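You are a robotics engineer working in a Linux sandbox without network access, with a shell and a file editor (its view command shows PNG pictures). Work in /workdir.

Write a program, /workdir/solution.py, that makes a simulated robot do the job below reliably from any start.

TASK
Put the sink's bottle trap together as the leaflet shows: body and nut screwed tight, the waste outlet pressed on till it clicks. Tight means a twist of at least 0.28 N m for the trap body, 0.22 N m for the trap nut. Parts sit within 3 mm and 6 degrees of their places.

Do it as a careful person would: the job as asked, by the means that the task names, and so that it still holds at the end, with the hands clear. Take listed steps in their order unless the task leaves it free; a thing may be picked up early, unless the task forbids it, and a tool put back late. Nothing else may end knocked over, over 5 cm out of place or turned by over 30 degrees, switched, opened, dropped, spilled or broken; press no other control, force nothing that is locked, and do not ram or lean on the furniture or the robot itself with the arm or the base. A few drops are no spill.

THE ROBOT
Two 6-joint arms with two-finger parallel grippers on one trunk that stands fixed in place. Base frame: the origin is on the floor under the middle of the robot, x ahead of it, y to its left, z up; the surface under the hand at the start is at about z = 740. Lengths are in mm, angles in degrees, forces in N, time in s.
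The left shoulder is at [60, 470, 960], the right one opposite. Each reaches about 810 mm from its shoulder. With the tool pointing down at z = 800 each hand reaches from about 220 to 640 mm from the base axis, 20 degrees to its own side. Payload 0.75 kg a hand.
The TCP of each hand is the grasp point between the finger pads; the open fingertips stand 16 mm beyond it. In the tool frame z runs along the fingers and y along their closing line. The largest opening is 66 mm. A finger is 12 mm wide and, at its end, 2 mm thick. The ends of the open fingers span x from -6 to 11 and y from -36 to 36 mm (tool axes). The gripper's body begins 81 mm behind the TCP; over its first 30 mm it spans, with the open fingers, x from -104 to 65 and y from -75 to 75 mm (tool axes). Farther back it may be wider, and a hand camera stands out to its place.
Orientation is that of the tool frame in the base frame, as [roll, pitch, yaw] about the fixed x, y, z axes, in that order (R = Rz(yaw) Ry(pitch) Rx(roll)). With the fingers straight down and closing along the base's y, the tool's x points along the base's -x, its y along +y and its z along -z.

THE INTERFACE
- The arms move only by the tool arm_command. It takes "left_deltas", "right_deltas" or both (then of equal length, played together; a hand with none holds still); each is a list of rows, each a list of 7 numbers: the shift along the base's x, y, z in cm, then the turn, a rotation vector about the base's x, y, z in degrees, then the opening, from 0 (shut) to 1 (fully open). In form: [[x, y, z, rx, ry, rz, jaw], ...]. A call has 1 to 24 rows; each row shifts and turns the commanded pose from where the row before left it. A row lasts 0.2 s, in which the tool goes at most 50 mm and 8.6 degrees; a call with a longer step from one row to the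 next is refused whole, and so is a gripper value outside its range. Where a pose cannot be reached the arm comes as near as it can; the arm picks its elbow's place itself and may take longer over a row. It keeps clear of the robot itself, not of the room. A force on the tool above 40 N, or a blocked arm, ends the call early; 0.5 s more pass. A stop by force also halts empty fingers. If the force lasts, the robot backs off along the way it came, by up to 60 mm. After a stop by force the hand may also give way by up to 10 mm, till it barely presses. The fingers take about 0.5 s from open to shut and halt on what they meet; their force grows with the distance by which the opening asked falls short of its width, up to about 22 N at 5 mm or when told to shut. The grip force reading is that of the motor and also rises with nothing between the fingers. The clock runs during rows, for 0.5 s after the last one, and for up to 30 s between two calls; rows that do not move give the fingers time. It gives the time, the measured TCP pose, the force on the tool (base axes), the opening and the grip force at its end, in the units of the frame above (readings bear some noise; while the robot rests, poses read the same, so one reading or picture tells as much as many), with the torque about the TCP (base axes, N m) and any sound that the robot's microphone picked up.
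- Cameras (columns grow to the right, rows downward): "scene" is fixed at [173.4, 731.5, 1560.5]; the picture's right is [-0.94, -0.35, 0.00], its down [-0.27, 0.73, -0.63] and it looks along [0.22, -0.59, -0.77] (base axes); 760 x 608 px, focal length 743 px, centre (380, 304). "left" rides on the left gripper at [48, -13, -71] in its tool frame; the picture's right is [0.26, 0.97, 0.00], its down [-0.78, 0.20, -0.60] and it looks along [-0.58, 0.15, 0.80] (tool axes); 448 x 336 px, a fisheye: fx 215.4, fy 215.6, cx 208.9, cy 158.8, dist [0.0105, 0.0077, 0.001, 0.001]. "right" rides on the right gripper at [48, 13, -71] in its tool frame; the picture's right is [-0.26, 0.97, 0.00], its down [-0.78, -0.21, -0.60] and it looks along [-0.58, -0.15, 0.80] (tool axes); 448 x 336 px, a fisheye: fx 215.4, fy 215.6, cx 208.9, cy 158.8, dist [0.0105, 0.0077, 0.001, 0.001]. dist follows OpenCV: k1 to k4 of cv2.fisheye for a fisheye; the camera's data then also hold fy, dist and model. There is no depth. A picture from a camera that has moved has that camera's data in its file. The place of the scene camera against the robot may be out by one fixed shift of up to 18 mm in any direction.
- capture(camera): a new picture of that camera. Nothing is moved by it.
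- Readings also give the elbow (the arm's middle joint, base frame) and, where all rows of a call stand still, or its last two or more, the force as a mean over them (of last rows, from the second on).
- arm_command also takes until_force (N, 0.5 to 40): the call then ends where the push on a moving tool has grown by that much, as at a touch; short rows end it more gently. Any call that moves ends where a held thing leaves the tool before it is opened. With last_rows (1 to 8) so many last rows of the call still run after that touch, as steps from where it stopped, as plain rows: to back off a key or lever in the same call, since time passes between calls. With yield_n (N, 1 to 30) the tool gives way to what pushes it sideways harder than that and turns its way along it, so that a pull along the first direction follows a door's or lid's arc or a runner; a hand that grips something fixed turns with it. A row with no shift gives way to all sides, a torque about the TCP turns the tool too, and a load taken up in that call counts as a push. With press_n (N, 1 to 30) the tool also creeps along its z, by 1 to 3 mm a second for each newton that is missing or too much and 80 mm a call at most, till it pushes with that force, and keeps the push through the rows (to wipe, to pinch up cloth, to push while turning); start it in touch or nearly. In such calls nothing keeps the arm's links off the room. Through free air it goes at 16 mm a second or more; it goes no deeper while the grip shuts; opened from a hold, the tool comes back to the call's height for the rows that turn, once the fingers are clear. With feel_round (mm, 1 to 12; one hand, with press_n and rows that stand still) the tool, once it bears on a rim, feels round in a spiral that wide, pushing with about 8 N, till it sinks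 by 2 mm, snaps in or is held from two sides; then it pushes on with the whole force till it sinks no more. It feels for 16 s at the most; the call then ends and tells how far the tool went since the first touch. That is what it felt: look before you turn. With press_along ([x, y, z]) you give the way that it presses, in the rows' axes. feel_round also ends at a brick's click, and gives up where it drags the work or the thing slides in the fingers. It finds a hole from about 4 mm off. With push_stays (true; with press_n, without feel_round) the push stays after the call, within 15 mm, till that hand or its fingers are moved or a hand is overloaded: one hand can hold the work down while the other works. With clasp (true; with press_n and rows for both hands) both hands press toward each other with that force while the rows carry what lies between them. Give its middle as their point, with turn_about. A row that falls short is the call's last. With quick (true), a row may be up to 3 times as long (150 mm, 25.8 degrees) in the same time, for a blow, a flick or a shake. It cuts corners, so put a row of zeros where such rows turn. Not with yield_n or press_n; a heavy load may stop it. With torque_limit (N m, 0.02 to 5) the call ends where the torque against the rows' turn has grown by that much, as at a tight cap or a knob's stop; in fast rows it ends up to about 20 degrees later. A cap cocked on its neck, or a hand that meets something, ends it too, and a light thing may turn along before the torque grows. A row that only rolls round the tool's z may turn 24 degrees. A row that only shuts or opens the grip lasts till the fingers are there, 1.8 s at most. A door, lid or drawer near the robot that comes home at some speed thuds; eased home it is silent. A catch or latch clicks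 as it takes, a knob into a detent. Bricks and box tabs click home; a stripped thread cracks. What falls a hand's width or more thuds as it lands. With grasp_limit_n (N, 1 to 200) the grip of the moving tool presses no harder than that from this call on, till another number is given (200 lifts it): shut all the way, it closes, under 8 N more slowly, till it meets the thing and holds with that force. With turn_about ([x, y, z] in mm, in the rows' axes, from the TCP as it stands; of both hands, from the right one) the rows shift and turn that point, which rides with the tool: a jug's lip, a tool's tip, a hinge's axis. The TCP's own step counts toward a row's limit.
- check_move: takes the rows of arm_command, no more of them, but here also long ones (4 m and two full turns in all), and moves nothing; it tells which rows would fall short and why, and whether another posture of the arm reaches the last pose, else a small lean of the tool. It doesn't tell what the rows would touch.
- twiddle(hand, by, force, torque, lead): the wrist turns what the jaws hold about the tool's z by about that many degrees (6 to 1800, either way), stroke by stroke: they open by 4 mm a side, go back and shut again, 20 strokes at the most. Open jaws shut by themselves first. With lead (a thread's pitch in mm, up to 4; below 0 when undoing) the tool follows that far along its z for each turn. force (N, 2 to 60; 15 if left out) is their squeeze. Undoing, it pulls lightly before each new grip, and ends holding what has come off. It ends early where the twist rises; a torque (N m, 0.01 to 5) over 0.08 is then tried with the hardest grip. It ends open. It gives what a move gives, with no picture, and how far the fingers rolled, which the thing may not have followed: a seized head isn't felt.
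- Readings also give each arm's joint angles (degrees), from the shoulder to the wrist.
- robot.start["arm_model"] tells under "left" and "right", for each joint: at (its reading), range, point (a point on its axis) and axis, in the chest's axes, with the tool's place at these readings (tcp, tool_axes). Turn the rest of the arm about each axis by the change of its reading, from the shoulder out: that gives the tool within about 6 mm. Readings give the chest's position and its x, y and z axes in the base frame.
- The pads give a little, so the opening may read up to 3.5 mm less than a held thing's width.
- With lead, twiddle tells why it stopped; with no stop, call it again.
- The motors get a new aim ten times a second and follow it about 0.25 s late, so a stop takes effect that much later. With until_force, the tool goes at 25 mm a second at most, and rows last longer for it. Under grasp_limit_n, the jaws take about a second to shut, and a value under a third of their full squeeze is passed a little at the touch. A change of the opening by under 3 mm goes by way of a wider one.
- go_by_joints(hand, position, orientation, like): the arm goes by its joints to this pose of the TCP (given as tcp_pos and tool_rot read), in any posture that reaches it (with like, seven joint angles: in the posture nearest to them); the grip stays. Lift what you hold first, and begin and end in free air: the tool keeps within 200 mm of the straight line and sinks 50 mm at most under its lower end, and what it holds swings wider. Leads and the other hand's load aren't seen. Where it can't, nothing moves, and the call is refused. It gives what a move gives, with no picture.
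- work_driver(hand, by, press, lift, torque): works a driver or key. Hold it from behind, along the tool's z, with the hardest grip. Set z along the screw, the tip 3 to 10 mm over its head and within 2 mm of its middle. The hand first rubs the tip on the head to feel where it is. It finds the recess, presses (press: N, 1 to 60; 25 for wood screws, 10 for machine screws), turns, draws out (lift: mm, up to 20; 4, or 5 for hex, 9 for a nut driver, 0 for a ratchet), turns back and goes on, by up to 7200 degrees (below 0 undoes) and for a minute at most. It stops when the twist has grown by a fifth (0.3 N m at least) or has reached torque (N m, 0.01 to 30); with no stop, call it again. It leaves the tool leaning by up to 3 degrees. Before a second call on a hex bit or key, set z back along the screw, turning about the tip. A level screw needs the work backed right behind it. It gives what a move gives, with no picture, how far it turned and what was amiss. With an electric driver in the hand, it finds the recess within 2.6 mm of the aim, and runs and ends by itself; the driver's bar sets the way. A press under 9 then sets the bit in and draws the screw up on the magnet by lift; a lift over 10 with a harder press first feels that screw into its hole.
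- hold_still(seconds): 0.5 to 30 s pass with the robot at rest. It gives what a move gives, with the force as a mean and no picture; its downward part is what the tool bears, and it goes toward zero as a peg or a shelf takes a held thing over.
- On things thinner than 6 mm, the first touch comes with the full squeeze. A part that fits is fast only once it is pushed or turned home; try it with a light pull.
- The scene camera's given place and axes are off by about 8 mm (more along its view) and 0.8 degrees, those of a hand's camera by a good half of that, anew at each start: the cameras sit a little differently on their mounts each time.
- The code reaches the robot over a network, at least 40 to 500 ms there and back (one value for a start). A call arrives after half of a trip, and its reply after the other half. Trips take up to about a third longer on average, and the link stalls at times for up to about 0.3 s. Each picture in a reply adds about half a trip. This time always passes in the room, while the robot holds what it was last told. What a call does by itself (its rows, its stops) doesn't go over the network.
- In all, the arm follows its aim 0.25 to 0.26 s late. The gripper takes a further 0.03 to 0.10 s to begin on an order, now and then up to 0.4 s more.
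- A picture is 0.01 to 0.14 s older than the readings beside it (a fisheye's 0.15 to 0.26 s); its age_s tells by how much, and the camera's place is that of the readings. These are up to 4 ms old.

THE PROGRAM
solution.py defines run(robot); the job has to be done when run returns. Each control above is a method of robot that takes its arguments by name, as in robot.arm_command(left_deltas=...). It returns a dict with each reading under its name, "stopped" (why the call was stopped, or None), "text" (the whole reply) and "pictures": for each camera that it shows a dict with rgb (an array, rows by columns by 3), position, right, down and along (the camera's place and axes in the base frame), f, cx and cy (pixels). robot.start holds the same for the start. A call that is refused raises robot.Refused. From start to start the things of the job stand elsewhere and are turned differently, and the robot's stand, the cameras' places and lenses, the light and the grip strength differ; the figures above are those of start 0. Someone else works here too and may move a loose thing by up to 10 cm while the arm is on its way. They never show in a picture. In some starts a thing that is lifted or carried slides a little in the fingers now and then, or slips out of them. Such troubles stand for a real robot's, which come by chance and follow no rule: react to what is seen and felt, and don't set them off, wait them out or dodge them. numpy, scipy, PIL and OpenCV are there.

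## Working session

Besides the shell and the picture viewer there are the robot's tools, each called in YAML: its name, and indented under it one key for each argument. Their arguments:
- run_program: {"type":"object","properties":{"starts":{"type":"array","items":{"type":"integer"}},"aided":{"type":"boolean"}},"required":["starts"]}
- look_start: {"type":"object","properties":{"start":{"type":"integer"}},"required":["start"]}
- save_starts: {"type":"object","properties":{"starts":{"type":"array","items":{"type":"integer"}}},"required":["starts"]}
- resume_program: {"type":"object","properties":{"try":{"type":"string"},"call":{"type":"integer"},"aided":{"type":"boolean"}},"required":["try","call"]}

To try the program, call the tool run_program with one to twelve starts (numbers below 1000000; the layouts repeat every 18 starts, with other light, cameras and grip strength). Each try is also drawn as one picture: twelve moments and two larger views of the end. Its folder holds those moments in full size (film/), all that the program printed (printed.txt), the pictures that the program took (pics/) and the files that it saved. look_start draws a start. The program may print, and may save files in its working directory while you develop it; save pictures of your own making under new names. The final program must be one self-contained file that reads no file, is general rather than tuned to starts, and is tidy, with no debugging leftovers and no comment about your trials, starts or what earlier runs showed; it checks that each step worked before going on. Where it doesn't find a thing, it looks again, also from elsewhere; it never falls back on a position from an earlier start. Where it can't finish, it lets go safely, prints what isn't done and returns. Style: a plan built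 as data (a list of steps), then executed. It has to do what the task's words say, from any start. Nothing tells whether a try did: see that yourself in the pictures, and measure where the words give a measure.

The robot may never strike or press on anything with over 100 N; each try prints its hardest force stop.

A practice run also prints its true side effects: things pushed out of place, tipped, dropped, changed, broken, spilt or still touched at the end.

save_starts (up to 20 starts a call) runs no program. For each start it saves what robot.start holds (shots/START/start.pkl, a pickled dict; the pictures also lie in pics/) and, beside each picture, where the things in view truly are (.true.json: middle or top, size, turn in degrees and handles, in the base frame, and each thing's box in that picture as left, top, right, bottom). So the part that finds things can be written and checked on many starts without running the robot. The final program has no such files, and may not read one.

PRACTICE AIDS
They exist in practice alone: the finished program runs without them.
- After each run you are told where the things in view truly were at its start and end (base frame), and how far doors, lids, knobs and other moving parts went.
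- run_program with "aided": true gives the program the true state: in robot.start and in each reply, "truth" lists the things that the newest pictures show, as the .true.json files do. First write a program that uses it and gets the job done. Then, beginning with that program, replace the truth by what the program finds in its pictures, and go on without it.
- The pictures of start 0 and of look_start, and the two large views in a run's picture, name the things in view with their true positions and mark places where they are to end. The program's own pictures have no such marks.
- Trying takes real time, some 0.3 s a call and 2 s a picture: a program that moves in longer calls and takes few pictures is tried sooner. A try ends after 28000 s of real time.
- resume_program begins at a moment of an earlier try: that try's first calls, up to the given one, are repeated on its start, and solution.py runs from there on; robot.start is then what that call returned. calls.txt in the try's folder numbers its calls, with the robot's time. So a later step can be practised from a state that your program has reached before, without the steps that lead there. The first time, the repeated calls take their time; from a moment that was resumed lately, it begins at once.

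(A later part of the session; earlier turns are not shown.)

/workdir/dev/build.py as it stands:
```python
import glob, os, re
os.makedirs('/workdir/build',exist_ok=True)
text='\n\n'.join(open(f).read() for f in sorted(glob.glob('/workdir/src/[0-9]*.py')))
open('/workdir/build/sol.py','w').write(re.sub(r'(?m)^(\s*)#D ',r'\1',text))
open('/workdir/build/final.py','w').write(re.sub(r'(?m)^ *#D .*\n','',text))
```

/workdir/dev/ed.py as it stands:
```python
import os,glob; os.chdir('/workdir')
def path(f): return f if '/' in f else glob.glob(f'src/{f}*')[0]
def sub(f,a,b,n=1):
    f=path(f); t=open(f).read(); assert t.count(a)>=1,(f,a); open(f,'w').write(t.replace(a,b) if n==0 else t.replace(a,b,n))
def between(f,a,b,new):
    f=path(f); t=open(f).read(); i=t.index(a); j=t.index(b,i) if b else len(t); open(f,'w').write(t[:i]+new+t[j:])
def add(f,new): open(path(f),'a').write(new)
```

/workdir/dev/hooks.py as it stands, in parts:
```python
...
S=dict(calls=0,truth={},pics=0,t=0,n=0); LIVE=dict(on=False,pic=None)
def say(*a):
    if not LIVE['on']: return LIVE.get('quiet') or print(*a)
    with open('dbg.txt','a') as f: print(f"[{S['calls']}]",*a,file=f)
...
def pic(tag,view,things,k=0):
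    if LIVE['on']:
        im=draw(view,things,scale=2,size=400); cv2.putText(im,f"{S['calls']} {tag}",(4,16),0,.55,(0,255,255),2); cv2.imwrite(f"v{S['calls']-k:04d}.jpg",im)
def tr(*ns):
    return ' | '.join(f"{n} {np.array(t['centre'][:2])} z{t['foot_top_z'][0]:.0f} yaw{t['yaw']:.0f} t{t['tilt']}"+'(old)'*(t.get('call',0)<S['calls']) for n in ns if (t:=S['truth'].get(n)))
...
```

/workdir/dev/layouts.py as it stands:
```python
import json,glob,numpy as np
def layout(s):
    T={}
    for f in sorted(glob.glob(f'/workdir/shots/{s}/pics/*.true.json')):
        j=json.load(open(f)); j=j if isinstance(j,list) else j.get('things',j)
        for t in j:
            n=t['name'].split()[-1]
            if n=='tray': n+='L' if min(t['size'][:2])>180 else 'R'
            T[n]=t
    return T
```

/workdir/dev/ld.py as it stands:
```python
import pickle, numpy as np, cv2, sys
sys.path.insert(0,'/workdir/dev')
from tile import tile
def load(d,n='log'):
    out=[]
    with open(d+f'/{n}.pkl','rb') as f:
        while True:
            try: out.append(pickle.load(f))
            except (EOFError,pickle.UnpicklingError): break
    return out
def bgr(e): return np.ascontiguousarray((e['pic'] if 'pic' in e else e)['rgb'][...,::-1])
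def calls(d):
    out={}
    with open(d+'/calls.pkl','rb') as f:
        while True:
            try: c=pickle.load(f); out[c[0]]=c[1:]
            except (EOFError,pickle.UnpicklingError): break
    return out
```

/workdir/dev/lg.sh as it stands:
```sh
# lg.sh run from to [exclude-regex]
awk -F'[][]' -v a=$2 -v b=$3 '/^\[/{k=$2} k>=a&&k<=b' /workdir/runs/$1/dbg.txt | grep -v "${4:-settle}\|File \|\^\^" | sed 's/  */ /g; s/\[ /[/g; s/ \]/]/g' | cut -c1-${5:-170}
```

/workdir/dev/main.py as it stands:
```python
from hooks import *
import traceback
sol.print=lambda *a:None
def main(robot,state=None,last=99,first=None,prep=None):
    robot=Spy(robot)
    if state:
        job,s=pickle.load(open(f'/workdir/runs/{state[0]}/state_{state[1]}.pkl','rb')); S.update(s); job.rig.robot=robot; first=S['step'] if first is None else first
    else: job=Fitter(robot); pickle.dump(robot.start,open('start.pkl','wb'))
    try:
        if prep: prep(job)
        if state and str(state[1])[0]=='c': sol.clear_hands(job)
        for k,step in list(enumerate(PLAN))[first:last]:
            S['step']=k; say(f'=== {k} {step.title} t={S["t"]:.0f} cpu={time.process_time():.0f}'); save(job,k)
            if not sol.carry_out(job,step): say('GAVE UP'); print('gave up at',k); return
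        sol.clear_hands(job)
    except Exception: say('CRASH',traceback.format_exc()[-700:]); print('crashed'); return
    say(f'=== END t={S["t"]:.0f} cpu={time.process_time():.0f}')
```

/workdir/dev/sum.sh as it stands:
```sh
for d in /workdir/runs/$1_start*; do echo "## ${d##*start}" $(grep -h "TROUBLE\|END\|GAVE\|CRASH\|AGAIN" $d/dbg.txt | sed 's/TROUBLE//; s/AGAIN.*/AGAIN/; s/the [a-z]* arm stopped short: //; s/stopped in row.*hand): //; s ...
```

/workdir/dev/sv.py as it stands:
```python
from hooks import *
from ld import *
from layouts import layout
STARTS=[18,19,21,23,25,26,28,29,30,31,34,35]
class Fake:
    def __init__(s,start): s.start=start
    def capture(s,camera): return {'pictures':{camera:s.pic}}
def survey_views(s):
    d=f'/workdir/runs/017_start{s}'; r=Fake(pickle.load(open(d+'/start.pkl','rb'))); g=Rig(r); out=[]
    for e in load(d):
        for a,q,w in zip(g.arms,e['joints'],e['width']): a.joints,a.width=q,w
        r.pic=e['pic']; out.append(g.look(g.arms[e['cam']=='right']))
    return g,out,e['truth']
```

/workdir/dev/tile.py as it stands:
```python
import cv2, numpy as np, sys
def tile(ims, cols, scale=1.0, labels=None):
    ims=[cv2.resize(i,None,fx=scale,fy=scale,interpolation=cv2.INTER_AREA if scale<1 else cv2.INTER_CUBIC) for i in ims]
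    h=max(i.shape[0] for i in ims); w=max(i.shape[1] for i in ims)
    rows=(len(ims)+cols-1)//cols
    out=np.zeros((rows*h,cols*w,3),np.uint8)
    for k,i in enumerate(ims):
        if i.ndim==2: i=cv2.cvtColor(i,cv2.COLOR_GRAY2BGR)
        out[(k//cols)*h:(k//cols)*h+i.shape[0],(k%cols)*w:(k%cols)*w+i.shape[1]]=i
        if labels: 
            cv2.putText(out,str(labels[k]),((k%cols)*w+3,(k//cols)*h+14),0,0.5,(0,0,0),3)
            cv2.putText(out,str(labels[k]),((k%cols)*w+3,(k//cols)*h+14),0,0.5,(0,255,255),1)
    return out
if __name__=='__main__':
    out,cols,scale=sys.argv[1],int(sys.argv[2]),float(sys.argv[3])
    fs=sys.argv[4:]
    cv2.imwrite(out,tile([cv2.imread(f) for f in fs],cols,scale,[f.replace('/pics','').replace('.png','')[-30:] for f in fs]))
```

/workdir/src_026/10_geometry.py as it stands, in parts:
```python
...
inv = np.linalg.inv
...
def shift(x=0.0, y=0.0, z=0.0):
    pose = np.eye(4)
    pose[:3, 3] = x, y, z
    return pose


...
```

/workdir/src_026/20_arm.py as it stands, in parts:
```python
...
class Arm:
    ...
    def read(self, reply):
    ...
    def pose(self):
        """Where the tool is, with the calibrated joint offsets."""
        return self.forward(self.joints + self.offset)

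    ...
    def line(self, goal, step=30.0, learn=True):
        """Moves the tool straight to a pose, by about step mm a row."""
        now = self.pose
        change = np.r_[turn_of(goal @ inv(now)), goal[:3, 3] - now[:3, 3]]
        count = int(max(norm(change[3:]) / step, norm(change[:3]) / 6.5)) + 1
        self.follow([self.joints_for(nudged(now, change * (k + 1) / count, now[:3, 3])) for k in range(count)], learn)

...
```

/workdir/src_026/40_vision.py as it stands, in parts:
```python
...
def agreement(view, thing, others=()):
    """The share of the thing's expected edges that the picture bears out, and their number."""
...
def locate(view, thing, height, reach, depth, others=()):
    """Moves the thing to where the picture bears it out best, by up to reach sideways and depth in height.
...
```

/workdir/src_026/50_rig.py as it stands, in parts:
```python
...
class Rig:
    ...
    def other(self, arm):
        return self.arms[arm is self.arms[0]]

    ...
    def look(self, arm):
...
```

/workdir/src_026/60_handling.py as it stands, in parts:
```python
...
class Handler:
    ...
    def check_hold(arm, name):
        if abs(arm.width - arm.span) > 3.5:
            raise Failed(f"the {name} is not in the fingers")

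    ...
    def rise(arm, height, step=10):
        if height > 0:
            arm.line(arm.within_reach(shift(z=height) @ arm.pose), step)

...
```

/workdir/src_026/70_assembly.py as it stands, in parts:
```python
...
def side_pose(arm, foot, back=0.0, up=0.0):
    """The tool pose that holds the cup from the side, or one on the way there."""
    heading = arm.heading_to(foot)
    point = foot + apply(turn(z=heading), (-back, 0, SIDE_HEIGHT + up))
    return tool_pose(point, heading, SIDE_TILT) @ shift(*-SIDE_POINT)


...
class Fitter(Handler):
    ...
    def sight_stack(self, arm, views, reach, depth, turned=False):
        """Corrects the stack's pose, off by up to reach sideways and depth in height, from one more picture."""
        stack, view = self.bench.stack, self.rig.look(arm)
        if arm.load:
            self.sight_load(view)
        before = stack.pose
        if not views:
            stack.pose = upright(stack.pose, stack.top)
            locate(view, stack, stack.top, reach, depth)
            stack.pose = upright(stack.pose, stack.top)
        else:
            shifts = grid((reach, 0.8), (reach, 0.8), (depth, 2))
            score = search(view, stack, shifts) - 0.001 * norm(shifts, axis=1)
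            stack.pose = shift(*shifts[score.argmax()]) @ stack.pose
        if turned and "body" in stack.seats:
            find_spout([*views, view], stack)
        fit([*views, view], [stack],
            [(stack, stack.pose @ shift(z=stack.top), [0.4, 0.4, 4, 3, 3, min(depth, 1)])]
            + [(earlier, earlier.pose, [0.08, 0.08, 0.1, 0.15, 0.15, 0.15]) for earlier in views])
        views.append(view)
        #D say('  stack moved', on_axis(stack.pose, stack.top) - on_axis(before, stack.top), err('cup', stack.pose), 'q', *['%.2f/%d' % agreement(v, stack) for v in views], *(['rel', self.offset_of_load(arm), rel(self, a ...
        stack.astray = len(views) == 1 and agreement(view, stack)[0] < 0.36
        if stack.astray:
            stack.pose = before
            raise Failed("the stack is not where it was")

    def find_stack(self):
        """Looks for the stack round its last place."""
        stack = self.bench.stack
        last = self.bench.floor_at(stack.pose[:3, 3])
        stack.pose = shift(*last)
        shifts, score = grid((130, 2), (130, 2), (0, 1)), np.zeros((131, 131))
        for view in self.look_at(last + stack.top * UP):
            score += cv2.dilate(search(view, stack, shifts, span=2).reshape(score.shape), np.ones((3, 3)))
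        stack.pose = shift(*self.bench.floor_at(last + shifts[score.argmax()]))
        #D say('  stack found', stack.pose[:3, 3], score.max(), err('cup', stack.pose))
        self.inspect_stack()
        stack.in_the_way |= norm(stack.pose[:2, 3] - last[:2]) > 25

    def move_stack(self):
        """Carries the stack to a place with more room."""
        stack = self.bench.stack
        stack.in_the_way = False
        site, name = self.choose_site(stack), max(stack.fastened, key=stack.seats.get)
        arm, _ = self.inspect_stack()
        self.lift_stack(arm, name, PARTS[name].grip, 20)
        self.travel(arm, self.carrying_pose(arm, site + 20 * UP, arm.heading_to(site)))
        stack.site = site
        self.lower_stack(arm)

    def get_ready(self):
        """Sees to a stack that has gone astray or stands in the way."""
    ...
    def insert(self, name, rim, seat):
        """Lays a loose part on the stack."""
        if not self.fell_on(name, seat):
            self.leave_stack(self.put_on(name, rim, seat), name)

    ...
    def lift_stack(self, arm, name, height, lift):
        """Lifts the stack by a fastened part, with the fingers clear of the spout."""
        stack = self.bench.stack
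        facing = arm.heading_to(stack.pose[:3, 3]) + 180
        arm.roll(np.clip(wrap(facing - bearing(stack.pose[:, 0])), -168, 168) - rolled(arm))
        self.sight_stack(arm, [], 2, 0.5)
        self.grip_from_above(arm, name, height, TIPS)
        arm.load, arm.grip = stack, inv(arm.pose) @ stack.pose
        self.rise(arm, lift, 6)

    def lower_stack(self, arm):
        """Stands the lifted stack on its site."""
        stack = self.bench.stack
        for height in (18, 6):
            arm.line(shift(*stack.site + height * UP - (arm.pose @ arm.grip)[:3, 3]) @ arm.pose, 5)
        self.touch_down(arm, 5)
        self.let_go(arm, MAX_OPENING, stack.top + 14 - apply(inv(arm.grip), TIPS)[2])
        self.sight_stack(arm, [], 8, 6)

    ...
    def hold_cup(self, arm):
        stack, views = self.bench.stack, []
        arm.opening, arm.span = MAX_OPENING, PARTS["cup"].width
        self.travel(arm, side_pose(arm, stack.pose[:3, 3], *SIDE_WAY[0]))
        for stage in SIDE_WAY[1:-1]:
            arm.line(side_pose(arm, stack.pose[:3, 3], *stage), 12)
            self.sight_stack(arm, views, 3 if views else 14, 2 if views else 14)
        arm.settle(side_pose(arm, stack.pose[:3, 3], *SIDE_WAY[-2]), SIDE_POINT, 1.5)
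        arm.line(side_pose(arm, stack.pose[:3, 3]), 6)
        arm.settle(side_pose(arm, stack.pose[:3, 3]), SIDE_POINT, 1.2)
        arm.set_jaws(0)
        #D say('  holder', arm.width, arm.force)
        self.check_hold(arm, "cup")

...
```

```bash
cd /workdir && rm -f view/*; sh dev/lg.sh 026_start216 478 535 "travel\|settle\|twist Mz" 150 | head -20; ls runs/026_start216/v05[012]*.jpg | tr '\n' ' '; P=runs/026_start216; python3 dev/tile.py view/a.png 3 1 $P/v0459.jpg $P/v0461.jpg $P/v0478.jpg; grep -h -B4 " holder [0-9.]* \[" runs/02[46]_start*/dbg.txt | grep "stack moved" | sed 's/.* q //' | awk '{print $NF}' | cut -d/ -f1 | sort -n | tr '\n' ' '
```

```text
[478] stack moved [3.2 -1.6 -2.8] err [-4.2 13.2 27.9] tilt [-0.2 0.4] q 0.24/294
[478] TROUBLE clearing the stack is not where it was
[494] stack found [401.4 102.3 740.] 1.6175108438222898 err [1.4 -1.7 0.] tilt [0. 0.]
[497] stack moved [2.7 2.5 2.4] err [3.7 0.2 2.4] tilt [-0.2 0.1] q 0.81/261
[499] stack moved [-1.2 0.2 -1.3] err [1.8 0.6 1.1] tilt [-0.1 0.3] q 0.71/261 0.88/258
[501] stack moved [0.1 -0.6 -0.2] err [1.5 -0.1 0.9] tilt [-0.1 0.4] q 0.74/258 0.87/259 0.79/253
[504] stack moved [1. 1. 1.6] err [4.3 0.6 2.6] tilt [-0.2 -0.1] q 0.84/273
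[506] stack moved [-1.3 -0.3 -1.3] err [1.8 0.6 1.3] tilt [-0.1 0.2] q 0.73/268 0.88/259
[508] stack moved [0.3 -0.6 -0.3] err [2. -0.1 1.] tilt [-0.2 0.3] q 0.73/270 0.87/263 0.76/255
[508] place outlet [61. 90. 89.] err [2.8 0.2 -4.]
[508] lift 74 spout err [2.3 -0.1 1.] tilt [-0.2 0.3] yaw 1
[511] stack moved [0.1 -0.5 0.3] err [2. -1.3 1.3] tilt [-0.4 0.3] q 0.80/259
[518] gripped nut 47.6 miss [-0.8 0.1 -0.4]
[525] stack moved [-7. -2. 2.5] err [-1.4 1.4 2.6] tilt [-0.1 -0.] q 0.72/323
[527] stack moved [0.1 -0.3 0.1] err [-1.6 0.8 2.7] tilt [-0.2 0.1] q 0.71/322 0.77/312
[531] holder 56.6 [2.1 4.5 -0.5]
runs/026_start216/v0501.jpg runs/026_start216/v0504.jpg runs/026_start216/v0506.jpg runs/026_start216/v0508.jpg runs/026_start216/v0511.jpg runs/026_start216/v0525.jpg runs/026_start216/v0527.jpg 0.40 0.42 0.59 0.67 0.68 0.70 0.70 0.71 0.71 0.71 0.71 0.72 0.72 0.72 0.73 0.73 0.73 0.74 0.74 0.74 0.74 0.74 0.75 0.75 0.75 0.76 0.76 0.76 0.76 0.76 0.76 0.76 0.76 0.77 0.77 0.77 0.77 0.77 0.77 0.77 0.77 0.77 0.77 0.77 0.77 0.77 0.77 0.78 0.78 0.78 0.78 0.78 0.78 0.78 0.78 0.78 0.78 0.78 0.79 0.79 0.79 0.79 0.79 0.79 0.79 0.79 0.80 0.80 0.80 0.80 0.80 0.80 0.80 0.81 0.81 0.81 0.81 0.81 0.82 0.82 0.82 0.82 0.82 0.83 0.83 0.86 
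```

View /workdir/view/a.png

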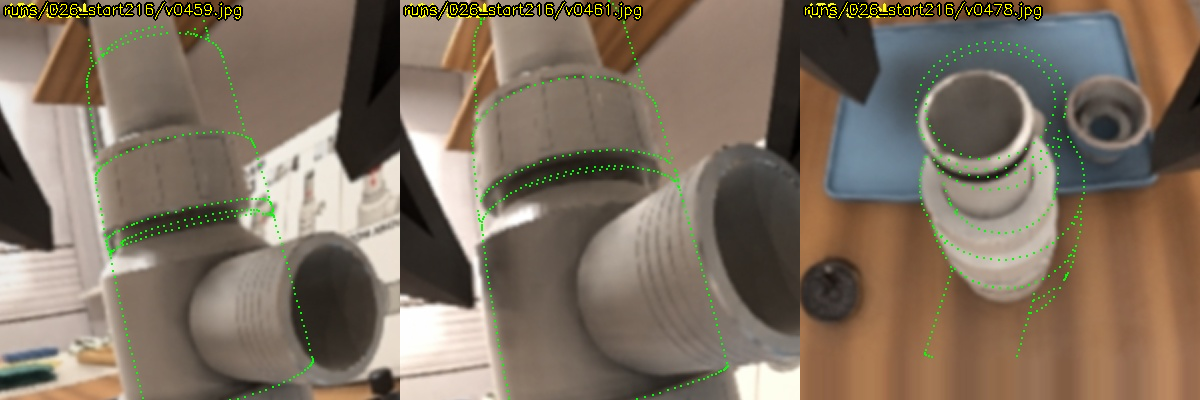

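```bash
cd /workdir/dev && python3 - <<'E'
from sv import *
for c in load('/workdir/runs/026_start216','calls'):
    if 451<=c[0]<=458 and 'left_force' in c[3]: r=c[3]; print(c[0],list(c[2]),r['left_gripper_width'],r['left_gripper_force'],r['left_tcp_pos'],r['stopped'],r.get('heard'))
import glob
# greatest width changes while the stack is held
for d in sorted(glob.glob('/workdir/runs/02[46]_start*')):
    C={c[0]:c[3] for c in load(d,'calls')}; L=[l.split() for l in open(d+'/dbg.txt')]; out=[]
    for i,w in enumerate(L):
        if w[1:2]==['gripped']: g=int(w[0][1:-1]); wd=float(w[3])
        if w[1:2]==['twisted']:
            k=int(w[0][1:-1]); s='left' if abs(C[g]['left_gripper_width']-wd)<.01 else 'right'
            W=[C[j][s+'_gripper_width'] for j in range(g,k+7) if 'left_force' in C[j]]; out.append(f'{wd}:{min(W)-wd:.1f}/{max(W)-wd:+.1f}')
    if out: print(d[-3:],*out,end=' | ')
E
```

```text
451 ['left_deltas'] 65.9 0.0 [395.9, 107.0, 894.5] None None
452 ['left_deltas'] 47.7 32.7 [396.0, 107.2, 894.8] None None
453 ['left_deltas'] 30.5 33.2 [394.8, 106.8, 968.7] None None
454 ['left_deltas'] 30.5 33.1 [396.8, 105.1, 972.6] None None
455 ['left_deltas'] 30.5 33.2 [396.2, 105.2, 972.8] None None
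456 ['right_deltas'] 30.5 33.0 [396.3, 105.5, 973.8] None None
457 ['right_deltas'] 30.5 33.3 [396.4, 105.5, 974.0] None None
458 ['right_deltas'] 30.5 32.3 [396.4, 105.5, 974.3] None None
109 53.8:0.0/+0.0 48.1:0.0/+0.0 | 110 53.6:0.0/+0.0 47.9:0.0/+0.0 | 111 53.8:0.0/+0.1 48.3:-0.6/+0.0 | 112 54.0:-0.4/+0.0 47.8:0.0/+0.0 | 116 53.9:-0.1/+0.0 47.4:0.0/+0.0 | 117 53.7:0.0/+0.0 47.9:0.0/+0.1 | 120 53.8:0.0/+0.0 47.8:0.0/+0.0 | 123 53.4:0.0/+0.5 47.9:0.0/+0.0 | 131 53.6:0.0/+0.0 48.1:0.0/+0.0 | 133 53.6:0.0/+0.0 47.9:-0.3/+0.0 | 137 53.8:0.0/+0.0 48.1:0.0/+0.0 | 140 53.7:0.0/+0.0 47.6:0.0/+0.0 | 206 53.8:0.0/+0.0 47.8:0.0/+0.0 | 209 53.8:0.0/+0.0 47.7:0.0/+0.0 | 211 53.3:0.0/+0.0 47.7:0.0/+0.0 | 216 53.7:0.0/+0.0 47.6:-0.1/+0.0 | 217 53.9:0.0/+0.0 47.9:0.0/+0.0 | 218 53.7:0.0/+0.0 47.8:-0.1/+0.0 | 219 53.4:0.0/+0.0 47.6:0.0/+0.3 | 220 54.0:0.0/+0.0 47.9:-0.1/+0.0 | 221 54.0:-0.5/+0.0 47.9:-0.1/+0.0 | 
```

```bash
cd /workdir && grep -h "stack moved" runs/02[46]_start*/dbg.txt | sed 's/.* q //; s/ rel.*//' | awk 'NF==1{print $1}' | sort -n | head -24 | tr '\n' ' '; echo; grep -h " sight " runs/02[46]_start*/dbg.txt | awk '{print $(NF-1), $3}' | sort -n | head -24 | tr '\n' ';'; echo; grep -h " load change" runs/02[46]_start*/dbg.txt | sed 's/.* q //' | sort -n | head -16 | tr '\n' ';'; echo; grep -h " find " runs/02[46]_start*/dbg.txt | awk '{print $4,$3}' | sort -n | head -12 | tr '\n' ';'; echo;  grep -h " sits " runs/026_start*/dbg.txt | awk '{print $4,$3}' | sort -n | head -12 | tr '\n' ';'; grep -h "REPLY" runs/026_start1{10,40}/dbg.txt | cut -c1-220
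```

```text
0.24/294 0.40/343 0.54/243 0.54/339 0.56/264 0.56/287 0.56/294 0.57/273 0.59/292 0.59/317 0.60/272 0.60/294 0.60/384 0.61/269 0.61/291 0.62/305 0.62/311 0.62/443 0.63/272 0.63/283 0.63/433 0.64/155 0.64/310 0.64/312 
0.00 washer;0.14 cup;0.26 body;0.55 washer;0.57 cup;0.57 sieve;0.58 sieve;0.60 cup;0.62 sieve;0.62 sieve;0.64 sieve;0.65 body;0.66 sieve;0.66 sieve;0.67 body;0.68 sieve;0.68 sieve;0.69 body;0.69 cup;0.69 cup;0.69 sieve;0.70 sieve;0.70 sieve;0.70 washer;
0.49 239 w 38.6;0.56 231 w 47.9;0.57 233 w 38.8;0.57 237 w 48.0;0.58 196 w 38.3;0.59 215 w 38.3;0.59 232 w 48.0;0.59 316 w 58.4;0.60 227 w 38.6;0.60 241 w 47.7;0.61 216 w 38.3;0.62 319 w 58.4;0.62 323 w 58.4;0.63 195 w 38.7;0.63 206 w 38.6;0.63 225 w 47.9;
find 0;find 0;find 0;find 0;find 0;find 0;find 0;find 0;find 0;find 0;find 0;find 0;
0.52 washer;0.53 sieve;0.56 sieve;0.56 sieve;0.60 sieve;0.63 sieve;0.71 sieve;0.72 sieve;0.72 sieve;0.73 seal;0.79 sieve;0.80 washer;[349]   REPLY arm_command {'left hand out of reach, approached as far as the arm can': 'row 4 (row 4: joint 6 at its end (1 is at the shoulder); short by 5.0 mm and 1.0 degrees)'}
[236]   REPLY arm_command {'left hand out of reach, approached as far as the arm can': "row 12 (row 12: the arm would meet the robot's body; short by 12.0 mm and 1.0 degrees)"}
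```

```bash
cd /workdir && cat > /tmp/e.py <<'E'
import sys; sys.path.insert(0,'/workdir/dev')
from ed import *
sub('70','agreement(view, stack)[0] < 0.36','agreement(view, stack)[0] < 0.43')
sub('70','''        arm.load, arm.grip = stack, inv(arm.pose) @ stack.pose
        self.rise(arm, lift, 6)
''','''        arm.load, arm.grip, arm.span = stack, inv(arm.pose) @ stack.pose, arm.width
        self.rise(arm, lift, 6)
        self.check_hold(arm, name)
''')
sub('70','''            arm.line(side_pose(arm, stack.pose[:3, 3], *stage), 12)
            self.sight_stack(''','''            arm.line(side_pose(arm, stack.pose[:3, 3], *stage), 12)
            self.check_hold(self.rig.other(arm), "stack")
            self.sight_stack(''')
sub('70','''        stack = self.bench.stack
        for height in (18, 6):
''','''        stack = self.bench.stack
        if abs(arm.width - arm.span) > 3.5:
            stack.pose = arm.pose @ arm.grip @ shift(z=-30)
            locate(self.rig.look(arm), stack, stack.top, 5, 30)
            #D say('  slid', (stack.pose - arm.pose @ arm.grip)[:3, 3], tr('cup', 'nut', 'pipe'), stack.pose[:3, 3]); pic('slid', self.rig.look(arm), [stack])
            arm.grip, arm.span = inv(arm.pose) @ stack.pose, arm.width
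        for height in (18, 6):
''')
sub('70','''"""Stands the lifted stack on its site."""''','''"""Stands the lifted stack on its site; if it has slipped to a narrower part, looks how low it hangs."""''')
sub('70','''        stack.site = site
        self.lower_stack(arm)
''','''        stack.site = site
        self.check_hold(arm, name)
        self.lower_stack(arm)
''')
E
python3 /tmp/e.py && python3 dev/build.py; cat > solution.py <<'E'
import sys; sys.path.insert(0,'/workdir/dev')
from main import *
from ld import load
def prep(job):
    S['calls']=453; M=[m for m in load('/workdir/runs/026_start216','moves') if m['call']<=453]
    for a in job.rig.arms:
        a.read(job.rig.robot.start); a.aim=[m for m in M if m['side']==a.side][-1]['aims'][-1]
    job.rig.arms[1].opening=66
def run(robot): main(robot,state=('026_start216','c465'),prep=prep,last=9)
E
```

```text
(no output)
```

resume_program:
  try: "026_start216"
  call: 453
  aided: true

```text
start 216: the program ran to its end; ended at 957 s after 74 calls; force stops 0; side effects: none; picture: runs/027_start216/film.png
truly, at the start (base frame, mm): trap cup middle [391.0, 164.0, 773.0], turned -10.0 degrees; black trap seal middle [328.0, 378.0, 754.0], turned -81.0 degrees; inlet pipe middle [531.0, 203.0, 790.0], turned 147.0 degrees; red washer middle [274.0, 160.0, 744.0], turned -125.0 degrees; waste sieve middle [518.0, 131.0, 758.0], turned 79.0 degrees; trap body middle [450.0, 327.0, 786.0], turned 83.0 degrees; trap nut middle [331.0, -172.0, 752.0], turned 65.0 degrees; waste outlet middle [322.0, 17.0, 765.0], turned -52.0 degrees; blue tray middle [408.0, -25.0, 746.0], turned -90.0 degrees; blue tray middle [397.0, 353.0, 746.0], turned -81.0 degrees
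truly, at the end (base frame, mm): trap cup middle [391.0, 117.0, 773.0], turned -161.0 degrees; black trap seal middle [391.0, 117.0, 794.0], turned 175.0 degrees; inlet pipe middle [391.0, 118.0, 886.0], turned -7.0 degrees; waste sieve middle [518.0, 131.0, 758.0], turned 79.0 degrees; trap body middle [391.0, 103.0, 838.0], turned -91.0 degrees; trap nut middle [391.0, 117.0, 881.0], turned -129.0 degrees; waste outlet middle [322.0, 17.0, 765.0], turned -52.0 degrees; blue tray middle [397.0, 353.0, 746.0], turned -81.0 degrees; bottle trap leaflet middle [678.0, 355.0, 873.0], turned -88.0 degrees
gave up at 8
```

```bash
cd /workdir && sh dev/sum.sh 027 | head -60; ls runs/027_start216; cat runs/027_start216/dbg.txt | cut -c1-220 | head -120
```

```text
## 216 [469] need at least one array to concatenate [479] need at least one array to concatenate [489] need at least one array to concatenate [499] need at least one array to concatenate [510] need at least one array to concatenate [520] need at least one array to concatenate [527] GAVE UP
calls.pkl
calls.txt
dbg.txt
film
film.png
log.pkl
moves.pkl
pics
printed.txt
solution.py
state_8.pkl
state_c469.pkl
state_c479.pkl
state_c489.pkl
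state_c499.pkl
state_c510.pkl
state_c520.pkl
v0457.jpg
v0465.jpg
[456]   slid [ -0.1   4.  -29.9] cup [393. 104.] z740 yaw-159 t0 | nut [393. 104.] z869 yaw-128 t0 | pipe [394. 104.] z880 yaw-6 t2 [397.2 102.5 786. ]
[465]   stack moved [-2.5 -0.9 -0.6] err [ 3.4 -1.1  1.9] tilt [-0.4 -0.1] q 0.74/257
[465]   travel left [ 300.  380. 1000.] level 968 spare 3 ends 22 60
[466] === 8 tighten the nut t=799 cpu=5
[466]   travel left [393.3 117.5 967.4] level 987 spare 4 ends 60 23
[469] TROUBLE need at least one array to concatenate
[474]   travel left [ 300.  380. 1000.] level 987 spare 12 ends 22 60
[476]   travel left [394.  118.9 967.5] level 988 spare 4 ends 60 23
[479] TROUBLE need at least one array to concatenate
[484]   travel left [ 300.  380. 1000.] level 987 spare 11 ends 22 60
[486]   travel left [394.2 118.8 967.6] level 988 spare 4 ends 60 23
[489] TROUBLE need at least one array to concatenate
[494]   travel left [ 300.  380. 1000.] level 984 spare 12 ends 18 60
[496]   travel left [394.1 118.8 967.5] level 988 spare 4 ends 60 23
[499] TROUBLE need at least one array to concatenate
[501]   travel right [ 300. -380. 1000.] level 1000 spare 35 ends 60 60
[505]   travel left [ 300.  380. 1000.] level 986 spare 11 ends 21 60
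[507]   travel left [394.  118.9 967.6] level 988 spare 4 ends 60 23
[510] TROUBLE need at least one array to concatenate
[515]   travel left [ 300.  380. 1000.] level 985 spare 10 ends 21 60
[517]   travel left [394.2 118.9 967.6] level 988 spare 4 ends 60 23
[520] TROUBLE need at least one array to concatenate
[525]   travel left [ 300.  380. 1000.] level 986 spare 11 ends 21 60
[527] GAVE UP
```

```bash
cd /workdir && cat solution.py | head -40; cat dev/main.py; ls src; wc -l src/*
```

```text
import sys; sys.path.insert(0,'/workdir/dev')
from main import *
from ld import load
def prep(job):
    S['calls']=453; M=[m for m in load('/workdir/runs/026_start216','moves') if m['call']<=453]
    for a in job.rig.arms:
        a.read(job.rig.robot.start); a.aim=[m for m in M if m['side']==a.side][-1]['aims'][-1]
    job.rig.arms[1].opening=66
def run(robot): main(robot,state=('026_start216','c465'),prep=prep,last=9)
from hooks import *
import traceback
sol.print=lambda *a:None
def main(robot,state=None,last=99,first=None,prep=None):
    robot=Spy(robot)
    if state:
        job,s=pickle.load(open(f'/workdir/runs/{state[0]}/state_{state[1]}.pkl','rb')); S.update(s); job.rig.robot=robot; first=S['step'] if first is None else first
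    else: job=Fitter(robot); pickle.dump(robot.start,open('start.pkl','wb'))
    try:
        if prep: prep(job)
        if state and str(state[1])[0]=='c': sol.clear_hands(job)
        for k,step in list(enumerate(PLAN))[first:last]:
            S['step']=k; say(f'=== {k} {step.title} t={S["t"]:.0f} cpu={time.process_time():.0f}'); save(job,k)
            if not sol.carry_out(job,step): say('GAVE UP'); print('gave up at',k); return
        sol.clear_hands(job)
    except Exception: say('CRASH',traceback.format_exc()[-700:]); print('crashed'); return
    say(f'=== END t={S["t"]:.0f} cpu={time.process_time():.0f}')
00_head.py
10_geometry.py
20_arm.py
30_shapes.py
31_profiles.py
32_parts.py
40_vision.py
45_spotting.py
50_rig.py
55_bench.py
60_handling.py
70_assembly.py
90_plan.py
    16 src/00_head.py
    83 src/10_geometry.py
   247 src/20_arm.py
    84 src/30_shapes.py
    25 src/31_profiles.py
    16 src/32_parts.py
   264 src/40_vision.py
   141 src/45_spotting.py
    64 src/50_rig.py
   169 src/55_bench.py
   409 src/60_handling.py
   429 src/70_assembly.py
    53 src/90_plan.py
  2000 total
```

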